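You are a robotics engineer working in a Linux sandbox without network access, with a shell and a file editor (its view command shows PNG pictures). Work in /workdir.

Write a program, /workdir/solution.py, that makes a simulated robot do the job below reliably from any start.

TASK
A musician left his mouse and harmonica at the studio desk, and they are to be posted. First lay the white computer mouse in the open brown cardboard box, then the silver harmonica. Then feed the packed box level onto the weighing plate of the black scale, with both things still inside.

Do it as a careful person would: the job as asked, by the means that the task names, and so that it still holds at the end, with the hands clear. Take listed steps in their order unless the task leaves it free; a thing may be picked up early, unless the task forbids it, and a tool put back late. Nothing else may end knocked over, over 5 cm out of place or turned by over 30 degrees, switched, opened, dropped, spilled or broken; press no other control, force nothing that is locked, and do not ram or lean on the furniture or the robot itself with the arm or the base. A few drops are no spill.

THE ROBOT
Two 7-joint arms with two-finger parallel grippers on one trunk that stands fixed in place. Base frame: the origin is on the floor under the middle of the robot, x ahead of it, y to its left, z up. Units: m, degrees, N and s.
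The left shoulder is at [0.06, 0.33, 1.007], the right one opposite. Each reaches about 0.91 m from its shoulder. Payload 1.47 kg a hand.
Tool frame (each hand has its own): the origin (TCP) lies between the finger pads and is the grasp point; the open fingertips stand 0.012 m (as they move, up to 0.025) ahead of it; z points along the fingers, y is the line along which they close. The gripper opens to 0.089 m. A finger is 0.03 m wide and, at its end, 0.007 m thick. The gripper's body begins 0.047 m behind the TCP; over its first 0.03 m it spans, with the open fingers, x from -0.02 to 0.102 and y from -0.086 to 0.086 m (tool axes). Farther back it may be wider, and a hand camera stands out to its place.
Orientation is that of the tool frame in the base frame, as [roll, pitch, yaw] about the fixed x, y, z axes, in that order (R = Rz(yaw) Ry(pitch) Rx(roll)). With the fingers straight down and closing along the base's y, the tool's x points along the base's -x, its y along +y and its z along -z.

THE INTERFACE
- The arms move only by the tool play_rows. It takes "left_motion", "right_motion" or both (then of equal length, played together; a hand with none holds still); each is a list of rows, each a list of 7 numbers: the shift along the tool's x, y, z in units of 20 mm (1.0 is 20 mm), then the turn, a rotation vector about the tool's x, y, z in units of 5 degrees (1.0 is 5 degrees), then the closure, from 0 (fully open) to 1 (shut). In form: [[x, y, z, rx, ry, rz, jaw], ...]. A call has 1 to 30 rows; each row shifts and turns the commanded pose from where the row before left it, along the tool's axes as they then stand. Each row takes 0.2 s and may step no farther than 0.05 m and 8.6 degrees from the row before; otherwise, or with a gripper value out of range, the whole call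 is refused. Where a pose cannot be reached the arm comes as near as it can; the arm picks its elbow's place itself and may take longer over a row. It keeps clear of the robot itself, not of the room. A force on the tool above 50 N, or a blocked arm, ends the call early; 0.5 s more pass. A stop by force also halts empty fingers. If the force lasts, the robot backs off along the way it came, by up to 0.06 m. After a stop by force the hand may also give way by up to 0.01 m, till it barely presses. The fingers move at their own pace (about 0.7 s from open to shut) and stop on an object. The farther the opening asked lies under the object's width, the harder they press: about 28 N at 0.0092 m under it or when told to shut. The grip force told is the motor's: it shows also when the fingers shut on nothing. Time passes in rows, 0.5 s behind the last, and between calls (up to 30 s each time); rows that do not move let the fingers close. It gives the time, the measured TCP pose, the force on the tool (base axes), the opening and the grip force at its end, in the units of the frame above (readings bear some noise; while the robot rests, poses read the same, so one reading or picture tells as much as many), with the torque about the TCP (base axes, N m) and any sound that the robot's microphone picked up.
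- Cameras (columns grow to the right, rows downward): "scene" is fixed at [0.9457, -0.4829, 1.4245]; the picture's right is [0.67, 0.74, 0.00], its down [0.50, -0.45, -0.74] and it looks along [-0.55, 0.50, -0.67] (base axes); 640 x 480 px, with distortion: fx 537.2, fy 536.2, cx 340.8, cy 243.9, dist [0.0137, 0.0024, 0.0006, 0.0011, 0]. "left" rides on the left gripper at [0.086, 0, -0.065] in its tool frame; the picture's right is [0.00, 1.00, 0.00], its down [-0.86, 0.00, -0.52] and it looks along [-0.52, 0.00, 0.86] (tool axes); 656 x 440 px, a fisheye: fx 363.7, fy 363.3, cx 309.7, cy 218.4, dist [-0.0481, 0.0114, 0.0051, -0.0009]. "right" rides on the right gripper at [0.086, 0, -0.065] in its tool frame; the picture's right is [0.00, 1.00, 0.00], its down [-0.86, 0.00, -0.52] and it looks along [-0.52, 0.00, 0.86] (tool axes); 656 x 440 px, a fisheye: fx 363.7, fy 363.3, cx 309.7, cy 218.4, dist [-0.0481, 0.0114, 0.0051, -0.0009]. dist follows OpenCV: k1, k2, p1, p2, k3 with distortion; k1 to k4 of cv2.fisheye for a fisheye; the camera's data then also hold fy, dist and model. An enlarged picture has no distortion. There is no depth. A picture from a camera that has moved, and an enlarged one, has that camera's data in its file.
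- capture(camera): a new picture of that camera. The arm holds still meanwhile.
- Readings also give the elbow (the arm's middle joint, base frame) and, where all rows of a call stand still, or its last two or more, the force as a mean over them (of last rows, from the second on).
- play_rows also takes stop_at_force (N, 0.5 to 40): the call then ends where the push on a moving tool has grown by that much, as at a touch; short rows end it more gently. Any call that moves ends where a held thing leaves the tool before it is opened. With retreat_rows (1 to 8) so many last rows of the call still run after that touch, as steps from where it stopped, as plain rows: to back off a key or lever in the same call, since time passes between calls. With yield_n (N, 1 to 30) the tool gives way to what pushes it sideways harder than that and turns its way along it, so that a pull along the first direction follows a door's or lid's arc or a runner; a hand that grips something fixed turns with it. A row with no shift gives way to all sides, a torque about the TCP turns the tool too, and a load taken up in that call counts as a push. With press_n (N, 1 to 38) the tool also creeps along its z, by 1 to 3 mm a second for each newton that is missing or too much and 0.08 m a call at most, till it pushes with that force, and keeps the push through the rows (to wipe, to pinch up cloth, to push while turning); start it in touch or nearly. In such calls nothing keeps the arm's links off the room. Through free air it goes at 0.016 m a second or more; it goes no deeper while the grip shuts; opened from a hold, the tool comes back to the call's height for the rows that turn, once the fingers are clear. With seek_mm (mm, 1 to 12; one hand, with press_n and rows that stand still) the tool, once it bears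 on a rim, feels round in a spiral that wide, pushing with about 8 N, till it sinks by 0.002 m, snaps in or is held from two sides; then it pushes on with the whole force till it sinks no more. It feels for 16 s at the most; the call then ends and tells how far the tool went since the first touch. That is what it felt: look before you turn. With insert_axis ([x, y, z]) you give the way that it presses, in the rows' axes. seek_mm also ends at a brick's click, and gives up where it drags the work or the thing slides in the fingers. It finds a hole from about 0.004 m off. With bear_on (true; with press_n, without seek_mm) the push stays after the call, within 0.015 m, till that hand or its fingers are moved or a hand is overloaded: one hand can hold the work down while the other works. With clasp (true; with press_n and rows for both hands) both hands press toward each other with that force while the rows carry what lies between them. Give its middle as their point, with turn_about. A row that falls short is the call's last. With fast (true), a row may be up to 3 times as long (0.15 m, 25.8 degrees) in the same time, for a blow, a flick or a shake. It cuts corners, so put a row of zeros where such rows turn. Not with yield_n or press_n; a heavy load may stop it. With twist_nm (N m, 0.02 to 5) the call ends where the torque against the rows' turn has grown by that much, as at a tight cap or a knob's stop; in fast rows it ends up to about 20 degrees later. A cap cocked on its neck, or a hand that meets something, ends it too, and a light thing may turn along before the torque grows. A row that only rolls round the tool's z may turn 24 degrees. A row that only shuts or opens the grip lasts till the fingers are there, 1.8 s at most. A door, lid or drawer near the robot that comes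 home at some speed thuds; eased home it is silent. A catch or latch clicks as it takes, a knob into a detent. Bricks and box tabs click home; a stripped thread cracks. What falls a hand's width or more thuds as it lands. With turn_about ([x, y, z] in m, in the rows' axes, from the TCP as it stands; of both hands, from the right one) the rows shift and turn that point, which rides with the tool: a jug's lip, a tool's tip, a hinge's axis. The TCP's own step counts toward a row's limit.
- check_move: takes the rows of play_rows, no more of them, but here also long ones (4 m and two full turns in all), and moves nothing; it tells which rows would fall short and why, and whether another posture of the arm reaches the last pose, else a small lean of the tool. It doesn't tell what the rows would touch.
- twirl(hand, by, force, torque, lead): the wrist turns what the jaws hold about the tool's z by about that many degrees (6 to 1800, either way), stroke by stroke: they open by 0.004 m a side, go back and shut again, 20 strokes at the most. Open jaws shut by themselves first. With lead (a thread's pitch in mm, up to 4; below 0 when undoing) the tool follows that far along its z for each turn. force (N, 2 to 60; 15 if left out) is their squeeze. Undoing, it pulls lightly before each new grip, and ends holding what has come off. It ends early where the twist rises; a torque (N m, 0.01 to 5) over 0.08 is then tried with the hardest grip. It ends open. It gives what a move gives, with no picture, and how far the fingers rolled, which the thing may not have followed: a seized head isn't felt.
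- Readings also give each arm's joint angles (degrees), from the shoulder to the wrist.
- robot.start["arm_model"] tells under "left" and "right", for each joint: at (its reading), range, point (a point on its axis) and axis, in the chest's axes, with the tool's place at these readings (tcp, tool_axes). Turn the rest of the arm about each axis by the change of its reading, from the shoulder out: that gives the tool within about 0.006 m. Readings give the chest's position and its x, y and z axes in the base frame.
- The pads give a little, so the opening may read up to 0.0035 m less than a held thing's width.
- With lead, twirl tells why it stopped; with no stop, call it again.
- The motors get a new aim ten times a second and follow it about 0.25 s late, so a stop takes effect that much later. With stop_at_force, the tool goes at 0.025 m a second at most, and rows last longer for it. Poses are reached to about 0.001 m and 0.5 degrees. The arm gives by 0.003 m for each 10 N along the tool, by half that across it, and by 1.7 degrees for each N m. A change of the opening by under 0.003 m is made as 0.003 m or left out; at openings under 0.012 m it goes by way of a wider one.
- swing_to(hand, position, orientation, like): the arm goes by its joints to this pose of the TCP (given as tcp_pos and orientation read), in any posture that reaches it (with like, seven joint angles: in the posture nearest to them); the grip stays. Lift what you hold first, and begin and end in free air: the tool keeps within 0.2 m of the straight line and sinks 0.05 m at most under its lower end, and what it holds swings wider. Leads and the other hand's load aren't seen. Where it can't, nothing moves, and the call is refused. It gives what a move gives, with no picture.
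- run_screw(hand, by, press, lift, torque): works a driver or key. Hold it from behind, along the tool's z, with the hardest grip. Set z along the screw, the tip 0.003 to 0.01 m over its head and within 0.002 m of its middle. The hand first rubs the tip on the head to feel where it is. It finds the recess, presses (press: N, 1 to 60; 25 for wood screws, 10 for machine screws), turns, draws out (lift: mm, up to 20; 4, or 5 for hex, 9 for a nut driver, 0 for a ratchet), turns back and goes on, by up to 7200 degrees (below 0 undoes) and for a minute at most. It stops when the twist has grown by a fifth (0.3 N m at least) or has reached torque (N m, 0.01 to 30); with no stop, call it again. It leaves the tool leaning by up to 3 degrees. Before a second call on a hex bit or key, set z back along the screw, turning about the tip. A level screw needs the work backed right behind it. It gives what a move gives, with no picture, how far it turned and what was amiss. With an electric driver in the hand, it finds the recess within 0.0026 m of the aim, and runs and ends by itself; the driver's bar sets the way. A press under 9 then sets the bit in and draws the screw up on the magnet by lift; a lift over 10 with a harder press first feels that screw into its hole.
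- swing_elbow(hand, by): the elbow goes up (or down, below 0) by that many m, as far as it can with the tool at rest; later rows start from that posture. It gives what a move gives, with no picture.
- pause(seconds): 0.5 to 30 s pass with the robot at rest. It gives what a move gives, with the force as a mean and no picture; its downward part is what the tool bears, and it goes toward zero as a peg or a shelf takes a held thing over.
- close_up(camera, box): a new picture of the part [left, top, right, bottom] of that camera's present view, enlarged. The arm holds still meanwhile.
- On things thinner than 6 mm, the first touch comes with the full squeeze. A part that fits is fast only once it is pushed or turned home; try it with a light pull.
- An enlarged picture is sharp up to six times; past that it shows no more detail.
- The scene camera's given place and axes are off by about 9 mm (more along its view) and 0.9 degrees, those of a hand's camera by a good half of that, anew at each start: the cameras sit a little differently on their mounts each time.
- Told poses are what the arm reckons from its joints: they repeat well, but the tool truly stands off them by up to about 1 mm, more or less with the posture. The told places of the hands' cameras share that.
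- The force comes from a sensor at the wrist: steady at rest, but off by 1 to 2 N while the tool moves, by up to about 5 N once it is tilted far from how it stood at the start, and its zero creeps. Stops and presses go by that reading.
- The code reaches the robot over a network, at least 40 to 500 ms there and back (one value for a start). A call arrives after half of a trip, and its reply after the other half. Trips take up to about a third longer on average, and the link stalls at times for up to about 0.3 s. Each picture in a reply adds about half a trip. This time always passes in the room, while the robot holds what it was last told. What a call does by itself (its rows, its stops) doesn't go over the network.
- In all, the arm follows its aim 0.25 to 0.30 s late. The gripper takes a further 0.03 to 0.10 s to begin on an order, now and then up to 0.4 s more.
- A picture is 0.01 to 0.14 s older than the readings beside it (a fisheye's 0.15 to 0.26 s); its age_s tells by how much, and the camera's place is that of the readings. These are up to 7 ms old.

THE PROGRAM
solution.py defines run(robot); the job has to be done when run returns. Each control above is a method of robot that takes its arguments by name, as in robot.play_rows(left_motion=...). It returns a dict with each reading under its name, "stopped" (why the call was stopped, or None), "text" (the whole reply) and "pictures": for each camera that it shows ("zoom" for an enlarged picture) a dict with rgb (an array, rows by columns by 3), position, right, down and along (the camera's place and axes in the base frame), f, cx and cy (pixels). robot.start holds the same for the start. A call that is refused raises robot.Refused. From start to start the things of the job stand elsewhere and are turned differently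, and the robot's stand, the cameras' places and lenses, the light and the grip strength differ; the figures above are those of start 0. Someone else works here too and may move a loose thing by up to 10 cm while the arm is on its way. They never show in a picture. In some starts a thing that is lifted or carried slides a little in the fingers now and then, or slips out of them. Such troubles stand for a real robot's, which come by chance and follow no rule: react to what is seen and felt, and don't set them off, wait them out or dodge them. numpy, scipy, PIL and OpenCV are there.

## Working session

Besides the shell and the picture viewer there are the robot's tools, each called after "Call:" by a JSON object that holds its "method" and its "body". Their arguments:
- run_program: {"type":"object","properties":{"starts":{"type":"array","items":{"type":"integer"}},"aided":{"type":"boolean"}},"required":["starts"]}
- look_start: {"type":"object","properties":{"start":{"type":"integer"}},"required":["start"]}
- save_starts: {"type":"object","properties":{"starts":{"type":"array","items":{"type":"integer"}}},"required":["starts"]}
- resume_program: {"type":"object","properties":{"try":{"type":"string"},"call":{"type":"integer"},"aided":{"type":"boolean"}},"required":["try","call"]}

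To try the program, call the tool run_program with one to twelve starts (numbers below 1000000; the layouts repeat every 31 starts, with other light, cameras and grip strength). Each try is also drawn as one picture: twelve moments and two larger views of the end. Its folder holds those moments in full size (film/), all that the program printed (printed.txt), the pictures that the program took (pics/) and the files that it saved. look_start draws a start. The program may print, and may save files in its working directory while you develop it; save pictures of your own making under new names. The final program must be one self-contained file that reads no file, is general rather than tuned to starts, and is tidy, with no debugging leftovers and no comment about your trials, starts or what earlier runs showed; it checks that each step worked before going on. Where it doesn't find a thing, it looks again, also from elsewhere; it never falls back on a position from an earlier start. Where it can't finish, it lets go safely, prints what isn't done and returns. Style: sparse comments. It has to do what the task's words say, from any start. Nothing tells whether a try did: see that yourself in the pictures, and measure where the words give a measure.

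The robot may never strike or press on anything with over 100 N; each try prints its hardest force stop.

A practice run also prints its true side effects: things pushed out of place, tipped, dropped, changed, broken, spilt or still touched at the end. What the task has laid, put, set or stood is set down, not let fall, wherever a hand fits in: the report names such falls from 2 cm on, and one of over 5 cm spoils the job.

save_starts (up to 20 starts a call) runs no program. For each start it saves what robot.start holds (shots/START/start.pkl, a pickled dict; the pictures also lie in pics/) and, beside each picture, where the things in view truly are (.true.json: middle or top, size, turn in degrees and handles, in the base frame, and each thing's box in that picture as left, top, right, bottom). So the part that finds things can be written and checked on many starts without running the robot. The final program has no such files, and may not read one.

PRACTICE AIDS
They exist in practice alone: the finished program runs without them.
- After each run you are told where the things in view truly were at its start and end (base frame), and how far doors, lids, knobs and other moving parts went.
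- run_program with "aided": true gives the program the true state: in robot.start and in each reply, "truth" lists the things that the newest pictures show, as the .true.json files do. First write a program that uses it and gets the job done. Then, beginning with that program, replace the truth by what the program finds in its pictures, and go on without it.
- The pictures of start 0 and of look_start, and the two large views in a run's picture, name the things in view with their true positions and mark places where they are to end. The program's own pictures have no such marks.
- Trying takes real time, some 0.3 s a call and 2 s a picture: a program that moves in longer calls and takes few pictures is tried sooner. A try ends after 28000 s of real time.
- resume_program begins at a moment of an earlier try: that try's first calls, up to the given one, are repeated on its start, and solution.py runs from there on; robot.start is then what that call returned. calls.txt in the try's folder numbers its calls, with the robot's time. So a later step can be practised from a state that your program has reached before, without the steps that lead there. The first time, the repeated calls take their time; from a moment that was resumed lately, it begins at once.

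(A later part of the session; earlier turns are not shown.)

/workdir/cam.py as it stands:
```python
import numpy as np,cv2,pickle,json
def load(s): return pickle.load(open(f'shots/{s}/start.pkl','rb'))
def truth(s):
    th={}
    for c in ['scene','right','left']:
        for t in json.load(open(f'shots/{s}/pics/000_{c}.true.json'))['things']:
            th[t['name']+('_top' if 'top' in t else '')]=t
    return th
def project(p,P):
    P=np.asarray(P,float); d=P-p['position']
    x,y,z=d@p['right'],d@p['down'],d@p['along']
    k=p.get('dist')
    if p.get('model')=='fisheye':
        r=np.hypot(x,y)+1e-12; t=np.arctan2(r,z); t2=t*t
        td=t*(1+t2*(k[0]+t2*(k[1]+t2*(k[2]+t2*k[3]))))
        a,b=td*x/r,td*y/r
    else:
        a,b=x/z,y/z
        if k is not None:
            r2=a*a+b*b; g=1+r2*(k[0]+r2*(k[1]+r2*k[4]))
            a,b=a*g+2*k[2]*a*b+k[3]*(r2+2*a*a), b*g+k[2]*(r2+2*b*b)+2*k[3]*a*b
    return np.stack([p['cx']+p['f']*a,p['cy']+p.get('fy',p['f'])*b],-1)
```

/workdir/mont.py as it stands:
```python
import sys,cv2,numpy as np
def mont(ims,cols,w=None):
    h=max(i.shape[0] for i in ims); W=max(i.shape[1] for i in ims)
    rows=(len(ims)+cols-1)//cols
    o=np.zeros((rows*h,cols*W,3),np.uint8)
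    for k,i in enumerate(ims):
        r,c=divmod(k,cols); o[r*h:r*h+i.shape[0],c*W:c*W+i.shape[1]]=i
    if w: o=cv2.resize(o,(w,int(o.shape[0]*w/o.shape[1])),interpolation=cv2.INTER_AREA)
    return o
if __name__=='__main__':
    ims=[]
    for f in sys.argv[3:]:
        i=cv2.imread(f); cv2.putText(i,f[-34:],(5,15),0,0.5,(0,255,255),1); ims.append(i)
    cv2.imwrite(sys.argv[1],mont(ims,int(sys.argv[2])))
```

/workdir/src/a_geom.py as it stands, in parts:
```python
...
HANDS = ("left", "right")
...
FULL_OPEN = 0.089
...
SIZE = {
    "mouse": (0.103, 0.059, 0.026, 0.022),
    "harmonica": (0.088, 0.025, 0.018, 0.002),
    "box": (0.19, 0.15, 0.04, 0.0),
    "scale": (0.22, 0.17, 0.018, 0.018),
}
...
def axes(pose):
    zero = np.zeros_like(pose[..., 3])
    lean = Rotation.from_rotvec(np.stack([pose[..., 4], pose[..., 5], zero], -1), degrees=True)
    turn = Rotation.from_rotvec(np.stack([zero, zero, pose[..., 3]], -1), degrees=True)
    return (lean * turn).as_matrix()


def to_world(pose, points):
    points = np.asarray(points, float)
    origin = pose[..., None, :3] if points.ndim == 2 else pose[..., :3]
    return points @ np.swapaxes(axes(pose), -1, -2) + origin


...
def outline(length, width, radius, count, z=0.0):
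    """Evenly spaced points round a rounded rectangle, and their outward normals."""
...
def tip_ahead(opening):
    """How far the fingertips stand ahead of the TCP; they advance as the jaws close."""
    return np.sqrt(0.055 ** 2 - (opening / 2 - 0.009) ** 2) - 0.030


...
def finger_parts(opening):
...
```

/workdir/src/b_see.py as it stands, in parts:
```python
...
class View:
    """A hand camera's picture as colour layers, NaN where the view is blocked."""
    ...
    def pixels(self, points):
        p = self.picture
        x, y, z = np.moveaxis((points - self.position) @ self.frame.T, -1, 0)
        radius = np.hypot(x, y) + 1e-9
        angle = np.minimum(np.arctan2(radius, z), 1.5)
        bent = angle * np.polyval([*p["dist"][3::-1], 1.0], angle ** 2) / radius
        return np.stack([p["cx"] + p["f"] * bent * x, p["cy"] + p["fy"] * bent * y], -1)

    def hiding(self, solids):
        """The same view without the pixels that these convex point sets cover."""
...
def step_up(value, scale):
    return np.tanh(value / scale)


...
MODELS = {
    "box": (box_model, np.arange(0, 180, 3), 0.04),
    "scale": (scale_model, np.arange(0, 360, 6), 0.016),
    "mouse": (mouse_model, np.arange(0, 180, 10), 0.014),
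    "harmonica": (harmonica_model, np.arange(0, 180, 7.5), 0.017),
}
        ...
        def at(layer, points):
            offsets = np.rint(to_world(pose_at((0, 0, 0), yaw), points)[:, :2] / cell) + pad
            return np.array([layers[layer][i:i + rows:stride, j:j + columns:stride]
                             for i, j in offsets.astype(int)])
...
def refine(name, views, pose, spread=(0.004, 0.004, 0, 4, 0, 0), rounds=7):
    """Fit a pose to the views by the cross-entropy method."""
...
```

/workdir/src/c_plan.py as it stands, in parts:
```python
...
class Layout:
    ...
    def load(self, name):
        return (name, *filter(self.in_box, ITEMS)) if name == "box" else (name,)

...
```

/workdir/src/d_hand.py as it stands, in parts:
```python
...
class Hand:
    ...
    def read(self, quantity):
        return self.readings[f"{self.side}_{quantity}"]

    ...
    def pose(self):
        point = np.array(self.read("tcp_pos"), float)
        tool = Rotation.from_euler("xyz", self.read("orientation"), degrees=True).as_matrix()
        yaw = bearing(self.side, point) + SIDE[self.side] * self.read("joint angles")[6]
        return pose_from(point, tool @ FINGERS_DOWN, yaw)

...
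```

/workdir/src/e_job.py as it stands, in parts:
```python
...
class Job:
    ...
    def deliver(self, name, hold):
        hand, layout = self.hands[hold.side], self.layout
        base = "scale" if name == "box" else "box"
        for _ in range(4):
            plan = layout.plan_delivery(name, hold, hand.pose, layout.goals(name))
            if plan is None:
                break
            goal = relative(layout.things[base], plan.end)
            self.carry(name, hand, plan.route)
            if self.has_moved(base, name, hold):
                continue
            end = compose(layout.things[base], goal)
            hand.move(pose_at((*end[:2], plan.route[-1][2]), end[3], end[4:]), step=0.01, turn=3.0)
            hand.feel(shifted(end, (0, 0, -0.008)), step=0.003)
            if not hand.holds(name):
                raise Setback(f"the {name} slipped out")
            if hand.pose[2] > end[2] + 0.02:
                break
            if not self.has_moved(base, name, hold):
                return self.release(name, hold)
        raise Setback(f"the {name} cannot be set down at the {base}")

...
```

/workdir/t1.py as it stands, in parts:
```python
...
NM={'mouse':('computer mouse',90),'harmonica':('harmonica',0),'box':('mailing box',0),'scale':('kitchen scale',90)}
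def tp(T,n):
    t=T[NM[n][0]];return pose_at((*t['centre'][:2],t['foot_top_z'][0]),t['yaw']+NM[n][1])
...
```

Call:
{"method": "run_program", "body": {"starts": [12,17,23,26,28,14,18,0,20,29], "aided": true}}

```text
start 12: the program ran to its end; ended at 148 s after 89 calls; force stops 0; side effects: none; picture: runs/007_start12/film.png
truly, at the start (base frame, m): computer mouse middle [0.565, 0.225, 0.776], turned -78.0 degrees; mailing box top [0.565, -0.083, 0.763], turned 86.0 degrees; harmonica middle [0.705, -0.054, 0.769], turned -21.0 degrees; mailing box middle [0.565, -0.083, 0.78], turned 86.0 degrees; kitchen scale pan top [0.568, -0.3, 0.778], turned -90.0 degrees; small video monitor middle [0.717, 0.102, 0.838], turned -92.0 degrees; round mouse pad middle [0.587, 0.235, 0.761], turned -90.0 degrees; kitchen scale tare button middle [0.464, -0.355, 0.779], slid to -0.0 (shut 0.0, open 0.002); kitchen scale middle [0.55, -0.3, 0.769], turned -90.0 degrees; first red patch lead plug middle [0.71, -0.373, 0.766], turned -1.0 degrees
truly, at the end (base frame, m): computer mouse middle [0.571, -0.272, 0.794], turned -91.0 degrees; mailing box top [0.57, -0.301, 0.781], turned 90.0 degrees; harmonica middle [0.572, -0.345, 0.79], turned 0.0 degrees; mailing box middle [0.57, -0.301, 0.798], turned 90.0 degrees; kitchen scale pan top [0.568, -0.3, 0.778], turned -90.0 degrees; round mouse pad middle [0.587, 0.235, 0.761], turned -90.0 degrees; kitchen scale middle [0.55, -0.3, 0.769], turned -90.0 degrees; small video monitor middle [0.717, 0.102, 0.838], turned -92.0 degrees; kitchen scale tare button middle [0.464, -0.355, 0.779], slid to -0.0 (shut 0.0, open 0.002); computer power button middle [0.814, -0.156, 0.844], slid to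 -0.0 (shut 0.0, open 0.003)
truly, parts that move: kitchen scale tare button slides from 0 (shut) to 2 (open) mm: -0 at the start, -0 to -0 on the way, -0 at the end; computer power button slides from 0 (shut) to 3 (open) mm: -0 at the start, -0 to -0 on the way, -0 at the end; modeller power button slides from 0 (shut) to 3 (open) mm: -0 at the start, -0 to -0 on the way, -0 at the end; modeller level knob turns from 0 (shut) to 270 (open) degrees: 135 at the start, 135 to 135 on the way, 135 at the end; modeller treble knob turns from 0 (shut) to 270 (open) degrees: 135 at the start, 135 to 135 on the way, 135 at the end; modeller bass knob turns from 0 (shut) to 270 (open) degrees: 135 at the start, 135 to 135 on the way, 135 at the end; modeller store button slides from 0 (shut) to 3 (open) mm: -0 at the start, -0 to -0 on the way, -0 at the end; modeller drive knob turns from 0 (shut) to 270 (open) degrees: 135 at the start, 135 to 135 on the way, 135 at the end
Done.
cpu 4 looks 27

start 17: the program ran to its end; ended at 190 s after 92 calls; force stops 0; side effects: none; picture: runs/007_start17/film.png
truly, at the start (base frame, m): computer mouse middle [0.565, 0.275, 0.776], turned -78.0 degrees; mailing box top [0.539, -0.018, 0.763], turned -119.0 degrees; harmonica middle [0.78, -0.145, 0.769], turned 57.0 degrees; mailing box middle [0.539, -0.018, 0.78], turned -119.0 degrees; kitchen scale pan top [0.568, -0.25, 0.778], turned -90.0 degrees; round mouse pad middle [0.587, 0.285, 0.761], turned -90.0 degrees; kitchen scale tare button middle [0.464, -0.305, 0.779], slid to -0.0 (shut 0.0, open 0.002); small video monitor middle [0.717, 0.152, 0.838], turned -92.0 degrees; kitchen scale middle [0.55, -0.25, 0.769], turned -90.0 degrees
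truly, at the end (base frame, m): computer mouse middle [0.57, -0.223, 0.794], turned -91.0 degrees; mailing box top [0.569, -0.25, 0.781], turned -90.0 degrees; harmonica middle [0.569, -0.293, 0.79], turned -180.0 degrees; mailing box middle [0.569, -0.25, 0.798], turned -90.0 degrees; kitchen scale pan top [0.568, -0.25, 0.778], turned -90.0 degrees; kitchen scale middle [0.55, -0.25, 0.769], turned -90.0 degrees; kitchen scale tare button middle [0.464, -0.305, 0.779], slid to -0.0 (shut 0.0, open 0.002); small video monitor middle [0.717, 0.152, 0.838], turned -92.0 degrees; round mouse pad middle [0.587, 0.285, 0.761], turned -90.0 degrees; computer power button middle [0.814, -0.106, 0.844], slid to -0.0 (shut 0.0, open 0.003); first red patch lead plug middle [0.71, -0.323, 0.766], turned -1.0 degrees
truly, parts that move: kitchen scale tare button slides from 0 (shut) to 2 (open) mm: -0 at the start, -0 to -0 on the way, -0 at the end; computer power button slides from 0 (shut) to 3 (open) mm: -0 at the start, -0 to -0 on the way, -0 at the end; modeller power button slides from 0 (shut) to 3 (open) mm: -0 at the start, -0 to -0 on the way, -0 at the end; modeller level knob turns from 0 (shut) to 270 (open) degrees: 135 at the start, 135 to 135 on the way, 135 at the end; modeller treble knob turns from 0 (shut) to 270 (open) degrees: 135 at the start, 135 to 135 on the way, 135 at the end; modeller bass knob turns from 0 (shut) to 270 (open) degrees: 135 at the start, 135 to 135 on the way, 135 at the end; modeller store button slides from 0 (shut) to 3 (open) mm: -0 at the start, -0 to -0 on the way, -0 at the end; modeller drive knob turns from 0 (shut) to 270 (open) degrees: 135 at the start, 135 to 135 on the way, 135 at the end
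Done.
cpu 4 looks 27

start 23: the program ran to its end; ended at 198 s after 95 calls; force stops 0; side effects: none; picture: runs/007_start23/film.png
truly, at the start (base frame, m): computer mouse middle [0.615, 0.375, 0.776], turned -78.0 degrees; mailing box top [0.57, 0.088, 0.763], turned 9.0 degrees; harmonica middle [0.838, -0.071, 0.769], turned -73.0 degrees; mailing box middle [0.57, 0.088, 0.78], turned 9.0 degrees; kitchen scale pan top [0.618, -0.15, 0.778], turned -90.0 degrees; kitchen scale tare button middle [0.514, -0.205, 0.779], slid to -0.0 (shut 0.0, open 0.002); kitchen scale middle [0.6, -0.15, 0.769], turned -90.0 degrees; round mouse pad middle [0.637, 0.385, 0.761], turned -90.0 degrees; small video monitor middle [0.767, 0.252, 0.838], turned -92.0 degrees
truly, at the end (base frame, m): computer mouse middle [0.618, -0.179, 0.794], turned -90.0 degrees; mailing box top [0.618, -0.151, 0.781], turned -90.0 degrees; harmonica middle [0.619, -0.105, 0.79], turned 0.0 degrees; mailing box middle [0.618, -0.151, 0.798], turned -90.0 degrees; kitchen scale pan top [0.618, -0.15, 0.778], turned -90.0 degrees; kitchen scale tare button middle [0.514, -0.205, 0.779], slid to -0.0 (shut 0.0, open 0.002); kitchen scale middle [0.6, -0.15, 0.769], turned -90.0 degrees; small video monitor middle [0.767, 0.252, 0.838], turned -92.0 degrees; first red patch lead plug middle [0.76, -0.223, 0.766], turned -1.0 degrees; round mouse pad middle [0.637, 0.385, 0.761], turned -90.0 degrees
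truly, parts that move: kitchen scale tare button slides from 0 (shut) to 2 (open) mm: -0 at the start, -0 to -0 on the way, -0 at the end; modeller level knob turns from 0 (shut) to 270 (open) degrees: 135 at the start, 135 to 135 on the way, 135 at the end; modeller treble knob turns from 0 (shut) to 270 (open) degrees: 135 at the start, 135 to 135 on the way, 135 at the end; modeller bass knob turns from 0 (shut) to 270 (open) degrees: 135 at the start, 135 to 135 on the way, 135 at the end; modeller store button slides from 0 (shut) to 3 (open) mm: -0 at the start, -0 to -0 on the way, -0 at the end; modeller drive knob turns from 0 (shut) to 270 (open) degrees: 135 at the start, 135 to 135 on the way, 135 at the end; modeller preset dial turns from 0 (shut) to 160 (open) degrees: 0 at the start, 0 to 0 on the way, 0 at the end; computer power button slides from 0 (shut) to 3 (open) mm: -0 at the start, -0 to -0 on the way, -0 at the end
Done.
cpu 3 looks 27

start 26: the program ran to its end; ended at 205 s after 112 calls; force stops 0; side effects: none; picture: runs/007_start26/film.png
truly, at the start (base frame, m): computer mouse middle [0.365, 0.225, 0.776], turned -78.0 degrees; mailing box top [0.323, -0.085, 0.763], turned -10.0 degrees; harmonica middle [0.574, -0.208, 0.769], turned -124.0 degrees; mailing box middle [0.323, -0.085, 0.78], turned -10.0 degrees; kitchen scale pan top [0.368, -0.3, 0.778], turned -90.0 degrees; small video monitor middle [0.517, 0.102, 0.838], turned -92.0 degrees; kitchen scale middle [0.35, -0.3, 0.769], turned -90.0 degrees; first red patch lead plug middle [0.51, -0.373, 0.766], turned -1.0 degrees; computer power button middle [0.614, -0.156, 0.844], slid to -0.0 (shut 0.0, open 0.003); pen cup middle [0.75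, 0.065, 0.94], turned -90.0 degrees; kitchen scale tare button middle [0.264, -0.355, 0.779], slid to -0.0 (shut 0.0, open 0.002); first blue patch lead plug middle [0.58, -0.383, 0.766], turned -1.0 degrees; round mouse pad middle [0.387, 0.235, 0.761], turned -90.0 degrees; computer record button middle [0.614, -0.156, 0.797], slid to -0.0 (shut 0.0, open 0.003); red patch lead middle [0.53, -0.54, 0.764]; cable tester test button middle [0.692, -0.47, 0.814], slid to -0.0 (shut 0.0, open 0.003)
truly, at the end (base frame, m): computer mouse middle [0.349, -0.274, 0.794], turned -88.0 degrees; mailing box top [0.368, -0.301, 0.781], turned -90.0 degrees; harmonica middle [0.37, -0.344, 0.793], turned -179.0 degrees; mailing box middle [0.368, -0.301, 0.798], turned -90.0 degrees; kitchen scale pan top [0.368, -0.3, 0.778], turned -90.0 degrees; round mouse pad middle [0.387, 0.235, 0.761], turned -90.0 degrees; kitchen scale middle [0.35, -0.3, 0.769], turned -90.0 degrees; small video monitor middle [0.517, 0.102, 0.838], turned -92.0 degrees; kitchen scale tare button middle [0.264, -0.355, 0.779], slid to -0.0 (shut 0.0, open 0.002); computer power button middle [0.614, -0.156, 0.844], slid to -0.0 (shut 0.0, open 0.003); computer record button middle [0.614, -0.156, 0.797], slid to -0.0 (shut 0.0, open 0.003)
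truly, parts that move: computer power button slides from 0 (shut) to 3 (open) mm: -0 at the start, -0 to -0 on the way, -0 at the end; kitchen scale tare button slides from 0 (shut) to 2 (open) mm: -0 at the start, -0 to -0 on the way, -0 at the end; computer record button slides from 0 (shut) to 3 (open) mm: -0 at the start, -0 to -0 on the way, -0 at the end; cable tester test button slides from 0 (shut) to 3 (open) mm: -0 at the start, -0 to -0 on the way, -0 at the end; modeller power button slides from 0 (shut) to 3 (open) mm: -0 at the start, -0 to -0 on the way, -0 at the end; modeller level knob turns from 0 (shut) to 270 (open) degrees: 135 at the start, 135 to 135 on the way, 135 at the end; modeller treble knob turns from 0 (shut) to 270 (open) degrees: 135 at the start, 135 to 135 on the way, 135 at the end; modeller bass knob turns from 0 (shut) to 270 (open) degrees: 135 at the start, 135 to 135 on the way, 135 at the end
Looking again: the right hand fell short: stopped in row 7 (right hand): the held thing left the tool; the commanded pose is now the measured one.
Done.
cpu 6 looks 31

start 28: the program ran to its end; ended at 170 s after 91 calls; force stops 0; side effects: none; picture: runs/007_start28/film.png
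truly, at the start (base frame, m): computer mouse middle [0.565, 0.225, 0.776], turned -78.0 degrees; mailing box top [0.497, -0.026, 0.763], turned 80.0 degrees; harmonica middle [0.767, -0.103, 0.769], turned -143.0 degrees; mailing box middle [0.497, -0.026, 0.78], turned 80.0 degrees; kitchen scale pan top [0.568, -0.3, 0.778], turned -90.0 degrees; kitchen scale middle [0.55, -0.3, 0.769], turned -90.0 degrees; kitchen scale tare button middle [0.464, -0.355, 0.779], slid to -0.0 (shut 0.0, open 0.002); first red patch lead plug middle [0.71, -0.373, 0.766], turned -1.0 degrees; round mouse pad middle [0.587, 0.235, 0.761], turned -90.0 degrees; computer power button middle [0.814, -0.156, 0.844], slid to -0.0 (shut 0.0, open 0.003); computer record button middle [0.814, -0.156, 0.797], slid to -0.0 (shut 0.0, open 0.003); first blue patch lead plug middle [0.78, -0.383, 0.766], turned -1.0 degrees; small video monitor middle [0.717, 0.102, 0.838], turned -92.0 degrees; red patch lead middle [0.73, -0.54, 0.764]; cable tester test button middle [0.892, -0.47, 0.814], slid to -0.0 (shut 0.0, open 0.003); blue patch lead middle [0.8, -0.55, 0.764]
truly, at the end (base frame, m): computer mouse middle [0.57, -0.271, 0.794], turned -90.0 degrees; mailing box top [0.569, -0.3, 0.781], turned 90.0 degrees; harmonica middle [0.569, -0.344, 0.79], turned 180.0 degrees; mailing box middle [0.569, -0.3, 0.798], turned 90.0 degrees; kitchen scale pan top [0.568, -0.3, 0.778], turned -90.0 degrees; round mouse pad middle [0.587, 0.235, 0.761], turned -90.0 degrees; kitchen scale middle [0.55, -0.3, 0.769], turned -90.0 degrees; small video monitor middle [0.717, 0.102, 0.838], turned -92.0 degrees; kitchen scale tare button middle [0.464, -0.355, 0.779], slid to -0.0 (shut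 0.0, open 0.002); computer power button middle [0.814, -0.156, 0.844], slid to -0.0 (shut 0.0, open 0.003)
truly, parts that move: kitchen scale tare button slides from 0 (shut) to 2 (open) mm: -0 at the start, -0 to -0 on the way, -0 at the end; computer power button slides from 0 (shut) to 3 (open) mm: -0 at the start, -0 to -0 on the way, -0 at the end; computer record button slides from 0 (shut) to 3 (open) mm: -0 at the start, -0 to -0 on the way, -0 at the end; cable tester test button slides from 0 (shut) to 3 (open) mm: -0 at the start, -0 to -0 on the way, -0 at the end; modeller power button slides from 0 (shut) to 3 (open) mm: -0 at the start, -0 to -0 on the way, -0 at the end; modeller level knob turns from 0 (shut) to 270 (open) degrees: 135 at the start, 135 to 135 on the way, 135 at the end; modeller treble knob turns from 0 (shut) to 270 (open) degrees: 135 at the start, 135 to 135 on the way, 135 at the end; modeller bass knob turns from 0 (shut) to 270 (open) degrees: 135 at the start, 135 to 135 on the way, 135 at the end
Done.
cpu 6 looks 27

start 14: the program ran to its end; ended at 170 s after 89 calls; force stops 0; side effects: none; picture: runs/007_start14/film.png
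truly, at the start (base frame, m): computer mouse middle [0.565, 0.275, 0.776], turned -78.0 degrees; mailing box top [0.504, 0.029, 0.763], turned -12.0 degrees; harmonica middle [0.673, -0.011, 0.769], turned -32.0 degrees; mailing box middle [0.504, 0.029, 0.78], turned -12.0 degrees; kitchen scale pan top [0.568, -0.25, 0.778], turned -90.0 degrees; kitchen scale tare button middle [0.464, -0.305, 0.779], slid to -0.0 (shut 0.0, open 0.002); kitchen scale middle [0.55, -0.25, 0.769], turned -90.0 degrees; round mouse pad middle [0.587, 0.285, 0.761], turned -90.0 degrees; small video monitor middle [0.717, 0.152, 0.838], turned -92.0 degrees; first red patch lead plug middle [0.71, -0.323, 0.766], turned -1.0 degrees; computer power button middle [0.814, -0.106, 0.844], slid to -0.0 (shut 0.0, open 0.003)
truly, at the end (base frame, m): computer mouse middle [0.567, -0.278, 0.794], turned -90.0 degrees; mailing box top [0.567, -0.25, 0.781], turned -90.0 degrees; harmonica middle [0.567, -0.205, 0.79], turned 180.0 degrees; mailing box middle [0.567, -0.25, 0.798], turned -90.0 degrees; kitchen scale pan top [0.568, -0.25, 0.778], turned -90.0 degrees; kitchen scale middle [0.55, -0.25, 0.769], turned -90.0 degrees; kitchen scale tare button middle [0.464, -0.305, 0.779], slid to -0.0 (shut 0.0, open 0.002); small video monitor middle [0.717, 0.152, 0.838], turned -92.0 degrees; round mouse pad middle [0.587, 0.285, 0.761], turned -90.0 degrees; computer power button middle [0.814, -0.106, 0.844], slid to -0.0 (shut 0.0, open 0.003); first red patch lead plug middle [0.71, -0.323, 0.766], turned -1.0 degrees
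truly, parts that move: kitchen scale tare button slides from 0 (shut) to 2 (open) mm: -0 at the start, -0 to -0 on the way, -0 at the end; computer power button slides from 0 (shut) to 3 (open) mm: -0 at the start, -0 to -0 on the way, -0 at the end; modeller power button slides from 0 (shut) to 3 (open) mm: -0 at the start, -0 to -0 on the way, -0 at the end; modeller level knob turns from 0 (shut) to 270 (open) degrees: 135 at the start, 135 to 135 on the way, 135 at the end; modeller treble knob turns from 0 (shut) to 270 (open) degrees: 135 at the start, 135 to 135 on the way, 135 at the end; modeller bass knob turns from 0 (shut) to 270 (open) degrees: 135 at the start, 135 to 135 on the way, 135 at the end; modeller store button slides from 0 (shut) to 3 (open) mm: -0 at the start, -0 to -0 on the way, -0 at the end; modeller drive knob turns from 0 (shut) to 270 (open) degrees: 135 at the start, 135 to 135 on the way, 135 at the end
Looking again: harmonica moved 0.075.
Done.
cpu 2 looks 28

start 18: the program ran to its end; ended at 150 s after 76 calls; force stops 0; side effects: none; picture: runs/007_start18/film.png
truly, at the start (base frame, m): computer mouse middle [0.565, 0.225, 0.776], turned -78.0 degrees; mailing box top [0.509, -0.086, 0.763], turned -12.0 degrees; harmonica middle [0.753, -0.161, 0.769], turned -168.0 degrees; mailing box middle [0.509, -0.086, 0.78], turned -12.0 degrees; kitchen scale pan top [0.568, -0.3, 0.778], turned -90.0 degrees; kitchen scale tare button middle [0.464, -0.355, 0.779], slid to -0.0 (shut 0.0, open 0.002); round mouse pad middle [0.587, 0.235, 0.761], turned -90.0 degrees; small video monitor middle [0.717, 0.102, 0.838], turned -92.0 degrees; kitchen scale middle [0.55, -0.3, 0.769], turned -90.0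 degrees
truly, at the end (base frame, m): computer mouse middle [0.569, -0.327, 0.794], turned 90.0 degrees; mailing box top [0.568, -0.299, 0.781], turned 90.0 degrees; harmonica middle [0.569, -0.255, 0.79], turned 0.0 degrees; mailing box middle [0.568, -0.299, 0.798], turned 90.0 degrees; kitchen scale pan top [0.568, -0.3, 0.778], turned -90.0 degrees; round mouse pad middle [0.587, 0.235, 0.761], turned -90.0 degrees; kitchen scale middle [0.55, -0.3, 0.769], turned -90.0 degrees; small video monitor middle [0.717, 0.102, 0.838], turned -92.0 degrees; kitchen scale tare button middle [0.464, -0.355, 0.779], slid to -0.0 (shut 0.0, open 0.002); computer power button middle [0.814, -0.156, 0.844], slid to -0.0 (shut 0.0, open 0.003)
truly, parts that move: kitchen scale tare button slides from 0 (shut) to 2 (open) mm: -0 at the start, -0 to -0 on the way, -0 at the end; computer power button slides from 0 (shut) to 3 (open) mm: -0 at the start, -0 to -0 on the way, -0 at the end; modeller level knob turns from 0 (shut) to 270 (open) degrees: 135 at the start, 135 to 135 on the way, 135 at the end; modeller treble knob turns from 0 (shut) to 270 (open) degrees: 135 at the start, 135 to 135 on the way, 135 at the end; modeller bass knob turns from 0 (shut) to 270 (open) degrees: 135 at the start, 135 to 135 on the way, 135 at the end; modeller store button slides from 0 (shut) to 3 (open) mm: -0 at the start, -0 to -0 on the way, -0 at the end; modeller drive knob turns from 0 (shut) to 270 (open) degrees: 135 at the start, 135 to 135 on the way, 135 at the end; modeller preset dial turns from 0 (shut) to 160 (open) degrees: 0 at the start, 0 to 0 on the way, 0 at the end
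Done.
cpu 2 looks 24

start 0: the program ran to its end; ended at 162 s after 90 calls; force stops 0; side effects: none; picture: runs/007_start0/film.png
truly, at the start (base frame, m): computer mouse middle [0.565, 0.275, 0.776], turned -78.0 degrees; mailing box top [0.561, 0.084, 0.763], turned -85.0 degrees; harmonica middle [0.72, -0.043, 0.769], turned 88.0 degrees; mailing box middle [0.561, 0.084, 0.78], turned -85.0 degrees; kitchen scale pan top [0.568, -0.25, 0.778], turned -90.0 degrees; round mouse pad middle [0.587, 0.285, 0.761], turned -90.0 degrees; small video monitor middle [0.717, 0.152, 0.838], turned -92.0 degrees; kitchen scale tare button middle [0.464, -0.305, 0.779], slid to -0.0 (shut 0.0, open 0.002); kitchen scale middle [0.55, -0.25, 0.769], turned -90.0 degrees; modeller power button middle [0.814, 0.392, 0.799], slid to -0.0 (shut 0.0, open 0.003); modeller level knob middle [0.809, 0.431, 0.789], turned to 135.0 degrees (shut 0.0, open 270.0)
truly, at the end (base frame, m): computer mouse middle [0.569, -0.222, 0.794], turned -90.0 degrees; mailing box top [0.568, -0.251, 0.781], turned -90.0 degrees; harmonica middle [0.568, -0.294, 0.79], turned 0.0 degrees; mailing box middle [0.568, -0.251, 0.798], turned -90.0 degrees; kitchen scale pan top [0.568, -0.25, 0.778], turned -90.0 degrees; kitchen scale middle [0.55, -0.25, 0.769], turned -90.0 degrees; kitchen scale tare button middle [0.464, -0.305, 0.779], slid to -0.0 (shut 0.0, open 0.002); small video monitor middle [0.717, 0.152, 0.838], turned -92.0 degrees; round mouse pad middle [0.587, 0.285, 0.761], turned -90.0 degrees; computer power button middle [0.814, -0.106, 0.844], slid to -0.0 (shut 0.0, open 0.003); first red patch lead plug middle [0.71, -0.323, 0.766],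 turned -1.0 degrees
truly, parts that move: kitchen scale tare button slides from 0 (shut) to 2 (open) mm: -0 at the start, -0 to -0 on the way, -0 at the end; modeller power button slides from 0 (shut) to 3 (open) mm: -0 at the start, -0 to -0 on the way, -0 at the end; modeller level knob turns from 0 (shut) to 270 (open) degrees: 135 at the start, 135 to 135 on the way, 135 at the end; computer power button slides from 0 (shut) to 3 (open) mm: -0 at the start, -0 to -0 on the way, -0 at the end; modeller treble knob turns from 0 (shut) to 270 (open) degrees: 135 at the start, 135 to 135 on the way, 135 at the end; modeller bass knob turns from 0 (shut) to 270 (open) degrees: 135 at the start, 135 to 135 on the way, 135 at the end; modeller store button slides from 0 (shut) to 3 (open) mm: -0 at the start, -0 to -0 on the way, -0 at the end; modeller drive knob turns from 0 (shut) to 270 (open) degrees: 135 at the start, 135 to 135 on the way, 135 at the end
Looking again: the left hand fell short: stopped in row 5 (left hand): the held thing left the tool; the commanded pose is now the measured one.
Done.
cpu 3 looks 28

start 20: the program ran to its end; ended at 130 s after 74 calls; force stops 0; side effects: none; picture: runs/007_start20/film.png
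truly, at the start (base frame, m): computer mouse middle [0.515, 0.275, 0.776], turned -78.0 degrees; mailing box top [0.452, 0.013, 0.763], turned 35.0 degrees; harmonica middle [0.712, -0.069, 0.769], turned 144.0 degrees; mailing box middle [0.452, 0.013, 0.78], turned 35.0 degrees; kitchen scale pan top [0.518, -0.25, 0.778], turned -90.0 degrees; round mouse pad middle [0.537, 0.285, 0.761], turned -90.0 degrees; small video monitor middle [0.667, 0.152, 0.838], turned -92.0 degrees; kitchen scale tare button middle [0.414, -0.305, 0.779], slid to -0.0 (shut 0.0, open 0.002); kitchen scale middle [0.5, -0.25, 0.769], turned -90.0 degrees; first red patch lead plug middle [0.66, -0.323, 0.766], turned -1.0 degrees; computer power button middle [0.764, -0.106, 0.844], slid to -0.0 (shut 0.0, open 0.003); first blue patch lead plug middle [0.73, -0.333, 0.766], turned -1.0 degrees
truly, at the end (base frame, m): computer mouse middle [0.52, -0.224, 0.794], turned -90.0 degrees; mailing box top [0.519, -0.251, 0.781], turned 90.0 degrees; harmonica middle [0.518, -0.294, 0.79], turned 180.0 degrees; mailing box middle [0.519, -0.251, 0.798], turned 90.0 degrees; kitchen scale pan top [0.518, -0.25, 0.778], turned -90.0 degrees; kitchen scale middle [0.5, -0.25, 0.769], turned -90.0 degrees; kitchen scale tare button middle [0.414, -0.305, 0.779], slid to -0.0 (shut 0.0, open 0.002); small video monitor middle [0.667, 0.152, 0.838], turned -92.0 degrees; round mouse pad middle [0.537, 0.285, 0.761], turned -90.0 degrees; computer power button middle [0.764, -0.106, 0.844], slid to -0.0 (shut 0.0, open 0.003); first red patch lead plug middle [0.66, -0.323, 0.766], turned -1.0 degrees
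truly, parts that move: kitchen scale tare button slides from 0 (shut) to 2 (open) mm: -0 at the start, -0 to -0 on the way, -0 at the end; computer power button slides from 0 (shut) to 3 (open) mm: -0 at the start, -0 to -0 on the way, -0 at the end; modeller level knob turns from 0 (shut) to 270 (open) degrees: 135 at the start, 135 to 135 on the way, 135 at the end; modeller treble knob turns from 0 (shut) to 270 (open) degrees: 135 at the start, 135 to 135 on the way, 135 at the end; modeller bass knob turns from 0 (shut) to 270 (open) degrees: 135 at the start, 135 to 135 on the way, 135 at the end; modeller store button slides from 0 (shut) to 3 (open) mm: -0 at the start, -0 to -0 on the way, -0 at the end; modeller drive knob turns from 0 (shut) to 270 (open) degrees: 135 at the start, 135 to 135 on the way, 135 at the end; modeller preset dial turns from 0 (shut) to 160 (open) degrees: 0 at the start, 0 to 0 on the way, 0 at the end
Done.
cpu 2 looks 24

start 29: the program ran to its end; ended at 138 s after 79 calls; force stops 0; side effects: none; picture: runs/007_start29/film.png
truly, at the start (base frame, m): computer mouse middle [0.515, 0.175, 0.776], turned -78.0 degrees; mailing box top [0.511, -0.146, 0.763], turned -96.0 degrees; harmonica middle [0.705, -0.128, 0.769], turned 41.0 degrees; mailing box middle [0.511, -0.146, 0.78], turned -96.0 degrees; kitchen scale pan top [0.518, -0.35, 0.778], turned -90.0 degrees; small video monitor middle [0.667, 0.053, 0.838], turned -92.0 degrees; round mouse pad middle [0.537, 0.185, 0.761], turned -90.0 degrees; kitchen scale tare button middle [0.414, -0.405, 0.779], slid to -0.0 (shut 0.0, open 0.002); kitchen scale middle [0.5, -0.35, 0.769], turned -90.0 degrees; first red patch lead plug middle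 [0.66, -0.423, 0.766], turned -1.0 degrees; first blue patch lead plug middle [0.73, -0.433, 0.766], turned -1.0 degrees; modeller level knob middle [0.759, 0.331, 0.789], turned to 135.0 degrees (shut 0.0, open 270.0); pen cup middle [0.9, 0.015, 0.94], turned -90.0 degrees; computer power button middle [0.764, -0.206, 0.844], slid to -0.0 (shut 0.0, open 0.003); red patch lead middle [0.68, -0.59, 0.764]; modeller treble knob middle [0.759, 0.363, 0.789], turned to 135.0 degrees (shut 0.0, open 270.0)
truly, at the end (base frame, m): computer mouse middle [0.518, -0.322, 0.794], turned -89.0 degrees; mailing box top [0.518, -0.349, 0.781], turned -90.0 degrees; harmonica middle [0.52, -0.393, 0.79], turned -179.0 degrees; mailing box middle [0.518, -0.349, 0.798], turned -90.0 degrees; kitchen scale pan top [0.518, -0.35, 0.778], turned -90.0 degrees; round mouse pad middle [0.537, 0.185, 0.761], turned -90.0 degrees; kitchen scale middle [0.5, -0.35, 0.769], turned -90.0 degrees; small video monitor middle [0.667, 0.053, 0.838], turned -92.0 degrees; kitchen scale tare button middle [0.414, -0.405, 0.779], slid to -0.0 (shut 0.0, open 0.002); computer power button middle [0.764, -0.206, 0.844], slid to -0.0 (shut 0.0, open 0.003)
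truly, parts that move: kitchen scale tare button slides from 0 (shut) to 2 (open) mm: -0 at the start, -0 to -0 on the way, -0 at the end; modeller level knob turns from 0 (shut) to 270 (open) degrees: 135 at the start, 135 to 135 on the way, 135 at the end; computer power button slides from 0 (shut) to 3 (open) mm: -0 at the start, -0 to -0 on the way, -0 at the end; modeller treble knob turns from 0 (shut) to 270 (open) degrees: 135 at the start, 135 to 135 on the way, 135 at the end; computer record button slides from 0 (shut) to 3 (open) mm: -0 at the start, -0 to -0 on the way, -0 at the end; modeller power button slides from 0 (shut) to 3 (open) mm: -0 at the start, -0 to -0 on the way, -0 at the end; modeller bass knob turns from 0 (shut) to 270 (open) degrees: 135 at the start, 135 to 135 on the way, 135 at the end; modeller store button slides from 0 (shut) to 3 (open) mm: -0 at the start, -0 to -0 on the way, -0 at the end
Done.
cpu 2 looks 24
```

```bash
cd /workdir && cat > data.py <<'EOF'
import pickle,glob,time,sys
exec(open('t1.py').read().split("if __name__")[0]+open('src/c_plan.py').read())
from mont import mont
def looks(run):
    out=[]
    for f in sorted(glob.glob(run+'/look*.pkl')):
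        d=pickle.load(open(f,'rb'));d['pic']['rgb']=cv2.imdecode(d['pic'].pop('png'),1);d['f']=f;out.append(d)
    return out
def view(d,mount=None):
    m=d['mount'] if mount is None else mount
    return View(d['pic'],0. if m is None else axes(d['pose'])@m).hiding([to_world(d['pose'],p) for p in finger_parts(d['width'])])
def draw(d,v,poses,col=(0,255,0),im=None):
    im=d['pic']['rgb'][...,::-1].copy() if im is None else im
    for n,p in poses.items():
        L,W,H,R=SIZE[n]
        for q in v.pixels(to_world(p,outline(L,W,R,40,MODELS[n][2])[0])): cv2.circle(im,tuple(np.int32(np.rint(q))),1,col,-1)
    return im
RUNS=sorted(glob.glob('runs/00[67]_*'))
EOF
cat > t4.py <<'EOF'
exec(open('data.py').read())
for r in RUNS:
    D=looks(r)
    print(r[-8:],[(h[0],[None if d['mount'] is None else (d['mount']*1000).round().astype(int).tolist() for d in D if d['side']==h][:4]) for h in HANDS])
D=looks(RUNS[3]);ims=[]
for d in D:
    if d['tags'][0] in('confirm','has_moved'):
        im=draw(d,view(d),{n:tp(d['truth'],n) for n in NM if NM[n][0] in d['fresh']});cv2.putText(im,' '.join(d['tags']),(5,20),0,.6,(0,255,255),2);ims.append(im)
cv2.imwrite('v/a.png',mont(ims[:4]+ims[5:],4,1600))
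EOF
python3 t4.py
```

```text
6_start1 [('l', [None, None, None, None]), ('r', [None, None, None, None])]
6_start2 [('l', [[2, 4, -4], [2, 4, -4], [2, 4, -4], [2, 4, -4]]), ('r', [[-1, 8, 0], [-1, 8, 1], [-1, 7, 1], [-1, 8, 1]])]
7_start0 [('l', [None, [2, 3, 8], [2, 3, 7], [2, 3, 7]]), ('r', [None, None, None, None])]
_start12 [('l', [[6, -1, 7], [6, -1, 7], [7, -1, 8], [7, -1, 8]]), ('r', [None, None, None, None])]
_start14 [('l', [None, None, None, None]), ('r', [None, None, None, None])]
_start17 [('l', [[-5, 3, -11], [-5, 3, -11], [-4, 3, -11], [-4, 3, -11]]), ('r', [None, None, None, None])]
_start18 [('l', [[0, 3, -3], [1, 3, -3], [1, 3, -3], [1, 3, -3]]), ('r', [None, [8, 0, 2], [8, 0, 2], [8, 0, 2]])]
_start20 [('l', [[7, -4, 12], [7, -4, 11], [8, -3, 11], [8, -3, 11]]), ('r', [None, None, None, None])]
_start23 [('l', [[4, -3, -5], [4, -3, -5], [4, -3, -5], [4, -3, -5]]), ('r', [[2, 0, -10], [2, 0, -10], [2, 0, -10], [2, 0, -10]])]
_start26 [('l', [None, None, None, None]), ('r', [None, None, None, None])]
_start28 [('l', [[-1, 0, 1], [-1, 0, 1], [-1, 0, 0], [-1, 0, 0]]), ('r', [[1, 1, 2], [2, 1, 2], [2, 1, 2], [2, 1, 2]])]
_start29 [('l', [None, None, None, None]), ('r', [None, None, None, None])]
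```

View /workdir/v/a.png

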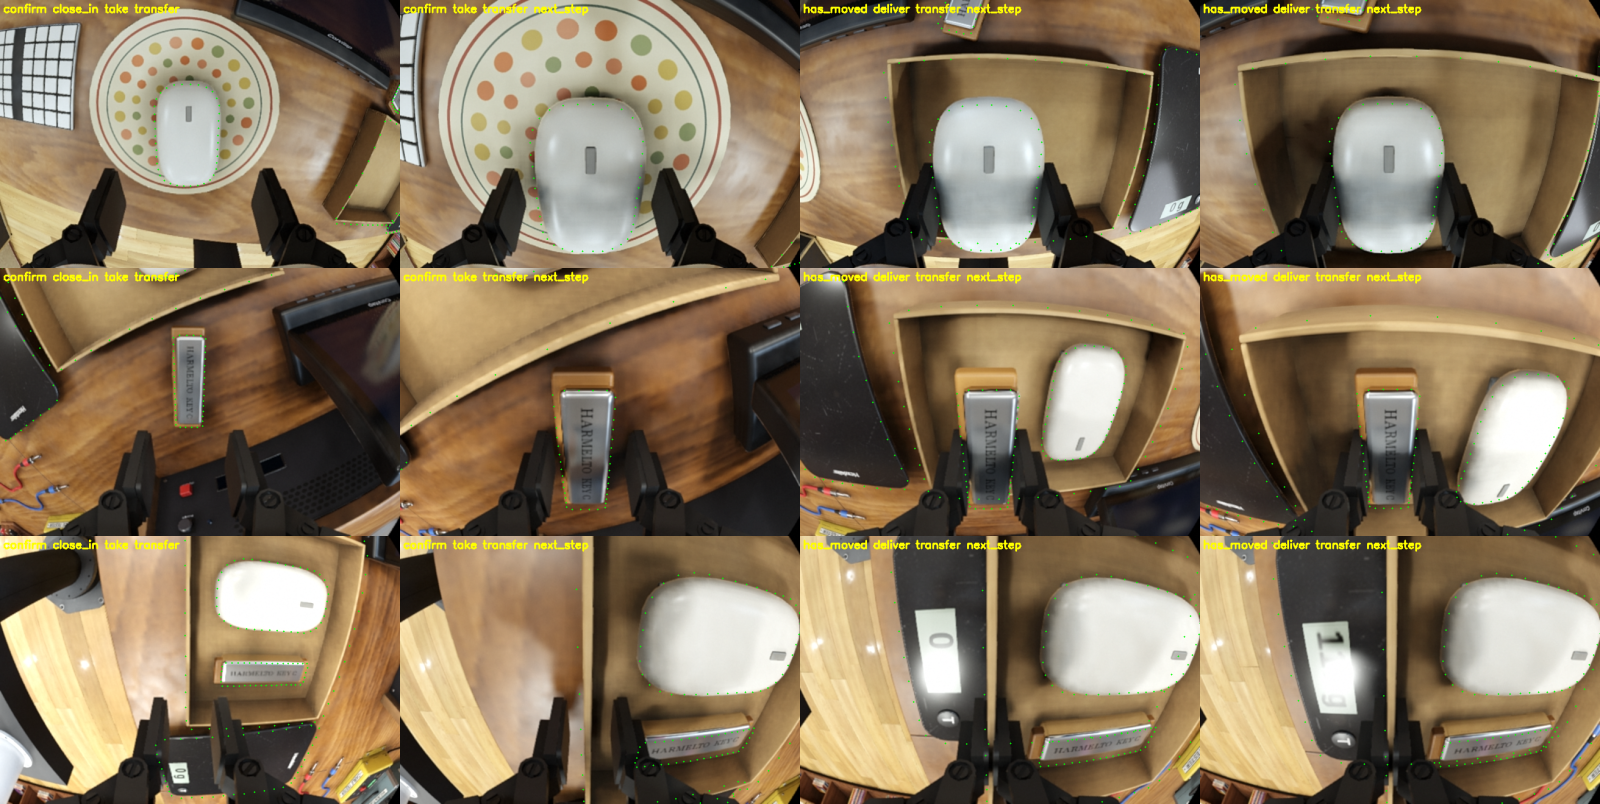

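```bash
cd /workdir && cat > t4.py <<'EOF'
exec(open('data.py').read())
ims=[]
for r in RUNS[:6]:
    D=looks(r)
    for h in HANDS:
        ds=[d for d in D if d['side']==h][:3]
        b=np.max([np.float32(d['pic']['rgb'][...,0]) for d in ds],0);d=ds[0];v=View(d['pic']);tip=tip_ahead(FULL_OPEN)-.001
        im=cv2.cvtColor(np.uint8(np.sqrt(b/255)*255),cv2.COLOR_GRAY2BGR);crops=[]
        for side in (-1,1):
            c=to_world(d['pose'],[(x,side*y,-z) for x in(-.015,.016) for y in(.0452,.0514) for z in(tip,-.02)])
            u,w=np.int32(v.pixels(to_world(d['pose'],(.016,side*.0485,-tip))))
            cv2.polylines(im,[cv2.convexHull(np.int32(np.rint(v.pixels(c))))],True,(0,255,0),1)
            crops.append(im[w-48:w+64,u-72:u+72])
        ims+=crops
        print(r[-7:],h,[(int(np.median(b[w+20:w+30,u-5:u+5])),int(np.median(b[250:270,100:550])))],round(d['pic']['cx']),round(d['pic']['cy']),round(d['pic']['f']),d['width'])
cv2.imwrite('v/a.png',cv2.resize(mont(ims,8),None,fx=1.3,fy=1.3))
EOF
python3 t4.py
```

```text
_start1 left [(51, 252)] 310 218 364 0.0887
_start1 right [(41, 154)] 310 218 364 0.0887
_start2 left [(44, 217)] 310 218 364 0.0888
_start2 right [(161, 174)] 310 218 364 0.0888
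_start0 left [(36, 202)] 310 218 364 0.0888
_start0 right [(42, 189)] 310 218 364 0.0888
start12 left [(49, 203)] 310 218 364 0.0887
start12 right [(59, 185)] 310 218 364 0.0887
start14 left [(38, 195)] 310 218 364 0.0888
start14 right [(27, 153)] 310 218 364 0.0888
start17 left [(31, 205)] 310 218 364 0.0888
start17 right [(30, 132)] 310 218 364 0.0888
```

View /workdir/v/a.png

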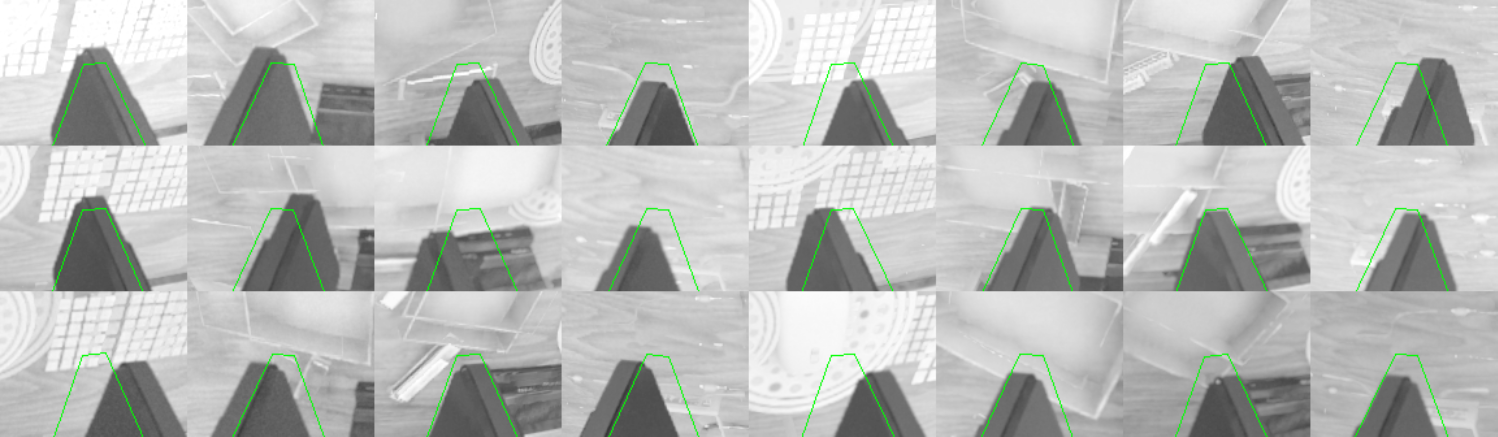

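```bash
cd /workdir && cat > t5.py <<'EOF'
exec(open('data.py').read())
P=dict(tip=.0115,x=.016,inner=.0445,outer=.0525,far=-.01,up=.018)
def fingers_model(at,fine):
    tip=-P['tip'];a=(P['x'],P['inner'],tip);b=(P['x'],P['outer'],tip)
    tests=[]
    for p,q,out in ((a,b,(0,0,-1)),(a,(P['far'],P['inner'],tip),(0,-.7,-.7)),(b,(P['x'],P['outer'],tip+P['up']),(0,1,0))):
        e=np.linspace(p,q,8)[1:-1];o=np.tile(out,(6,1));e=np.vstack([e,e*(1,-1,1)]);o=np.vstack([o,o*(1,-1,1)])
        tests+=[(1.,step_up(at('light',e+d*o)-at('light',e-d*o),.9)) for d in (.0007,.002,.004)]
    return tests
MODELS['fingers']=(fingers_model,None,0)
def cal(ds,rounds=9):
    d=ds[0];p=dict(d['pic']);p['rgb']=np.max([x['pic']['rgb'] for x in ds],0)
    s=refine('fingers',[View(p)],d['pose'],(.006,.006,.006,0,0,0),rounds)
    return (d['pose'][:3]-s.pose[:3])@axes(d['pose']),s.quality
E=[]
for r in RUNS:
    D=looks(r)
    for h in HANDS:
        ds=[d for d in D if d['side']==h]
        m,q=cal(ds[:3]);ts=[]
        for d in ds:
            if d['tags'][0]=='has_moved' and d['width']>.01 or d['tags'][1]=='close_in' and d['width']<.03:
                t=tp(d['truth'],'box');v=view(d,m);s=refine('box',[v],t,(.003,.003,.003,0,0,0))
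                if s.seen>.5 and s.quality>.5: ts.append((t[:3]-s.pose[:3])@axes(d['pose']))
        e=np.median(ts,0) if ts else np.full(3,np.nan);E.append([*m,*e])
        print(r[-7:],h[0],(m*1000).round(1),'q%.2f'%q,'resid',(e*1000).round(1),len(ts))
print(np.nanmean(E,0)*1000,np.nanstd(E,0)*1000)
EOF
python3 t5.py
```

```text
_start1 l [-4.7 -2.1 -0.7] q0.82 resid [-2.2  0.8  3.3] 1
_start1 r [ 0.3  2.1 -5.9] q0.78 resid [-4.  -0.2  0.8] 2
_start2 l [ 2.6  4.  -3.9] q0.83 resid [-0.7 -2.   0.4] 1
_start2 r [-0.6  7.9  0.7] q0.77 resid [-2.3 -1.2  0.3] 2
_start0 l [3.1 2.5 8. ] q0.85 resid [-1.6 -2.1 -0.9] 1
_start0 r [ 6.5 -6.4 -0.5] q0.72 resid [ 0.1 -0.1 -0.3] 2
start12 l [ 6.6 -1.3  7.3] q0.81 resid [-3.   2.1  0.8] 2
start12 r [3.9 1.1 2.6] q0.68 resid [-2.2 -0.6  2.6] 2
start14 l [ -7.7   2.5 -12.2] q0.86 resid [-2.6 -3.9  0.7] 1
start14 r [-3.4 -2.6 -6.8] q0.72 resid [ 0.9 -2.5  0.7] 2
start17 l [ -3.8   3.2 -11. ] q0.84 resid [-3.8  2.2 -0.5] 1
start17 r [ 1.1  0.4 -6.7] q0.67 resid [-2.3 -2.2 -0. ] 2
start18 l [ 1.1  3.1 -3.1] q0.85 resid [-3.  -3.7  0.7] 1
start18 r [7.2 0.3 1.6] q0.71 resid [-0.5 -0.5 -0.3] 2
start20 l [ 7.4 -3.8 12.2] q0.80 resid [-3.9 -1.2 -0.6] 2
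start20 r [ 3.5 -0.4  0.2] q0.68 resid [-2.6 -2.6  1.2] 3
start23 l [ 4.2 -2.6 -5.3] q0.79 resid [-3.   0.2 -2.2] 2
start23 r [ 2.   0.4 -9.6] q0.71 resid [-3.8  0.6 -0.1] 1
start26 l [  2.8 -17.2  -0.5] q0.35 resid [ 5.2  3.3 -1.4] 1
start26 r [ 1.5 -2.5  2. ] q0.61 resid [-5.1  3.4 -5.3] 2
start28 l [-1.  -0.3  0.5] q0.74 resid [nan nan nan] 0
start28 r [1.8 0.8 1.9] q0.68 resid [-3.6  2.6  0.1] 2
start29 l [-2.3  4.7 -4. ] q0.69 resid [-1.3  1.9  0.4] 1
start29 r [-2.6  0.4 -0.4] q0.78 resid [-1.1 -0.2 -0.4] 2
[ 1.22403401e+00 -2.34310067e-01 -1.39727995e+00 -2.00929811e+00
 -2.63531414e-01 -1.28875738e-03] [3.86507624 4.64007027 5.75180581 2.07965621 2.08760349 1.60003577]
```

```bash
cd /workdir && cat > t6.py <<'EOF'
exec(open('t5.py').read().split('E=[]')[0])
ds=[d for d in looks('runs/007_start26') if d['side']=='left' and d['width']>.087]
for k in (1,2,3,5): print(k,cal(ds[:k]))
b=np.max([x['pic']['rgb'] for x in ds[:3]],0)
cv2.imwrite('v/a.png',mont([b[...,::-1],ds[2]['pic']['rgb'][...,::-1]],2,1000))
EOF
python3 t6.py
```

```text
1 (array([-0.0091528 ,  0.02238633, -0.00096449]), np.float64(0.36592018604278564))
2 (array([-0.00323523, -0.01212356, -0.00142678]), np.float64(0.4262869656085968))
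3 (array([ 0.00282783, -0.01719574, -0.00054075]), np.float64(0.35318443179130554))
5 (array([-0.0075133 , -0.00657855, -0.01129191]), np.float64(0.374284029006958))
```

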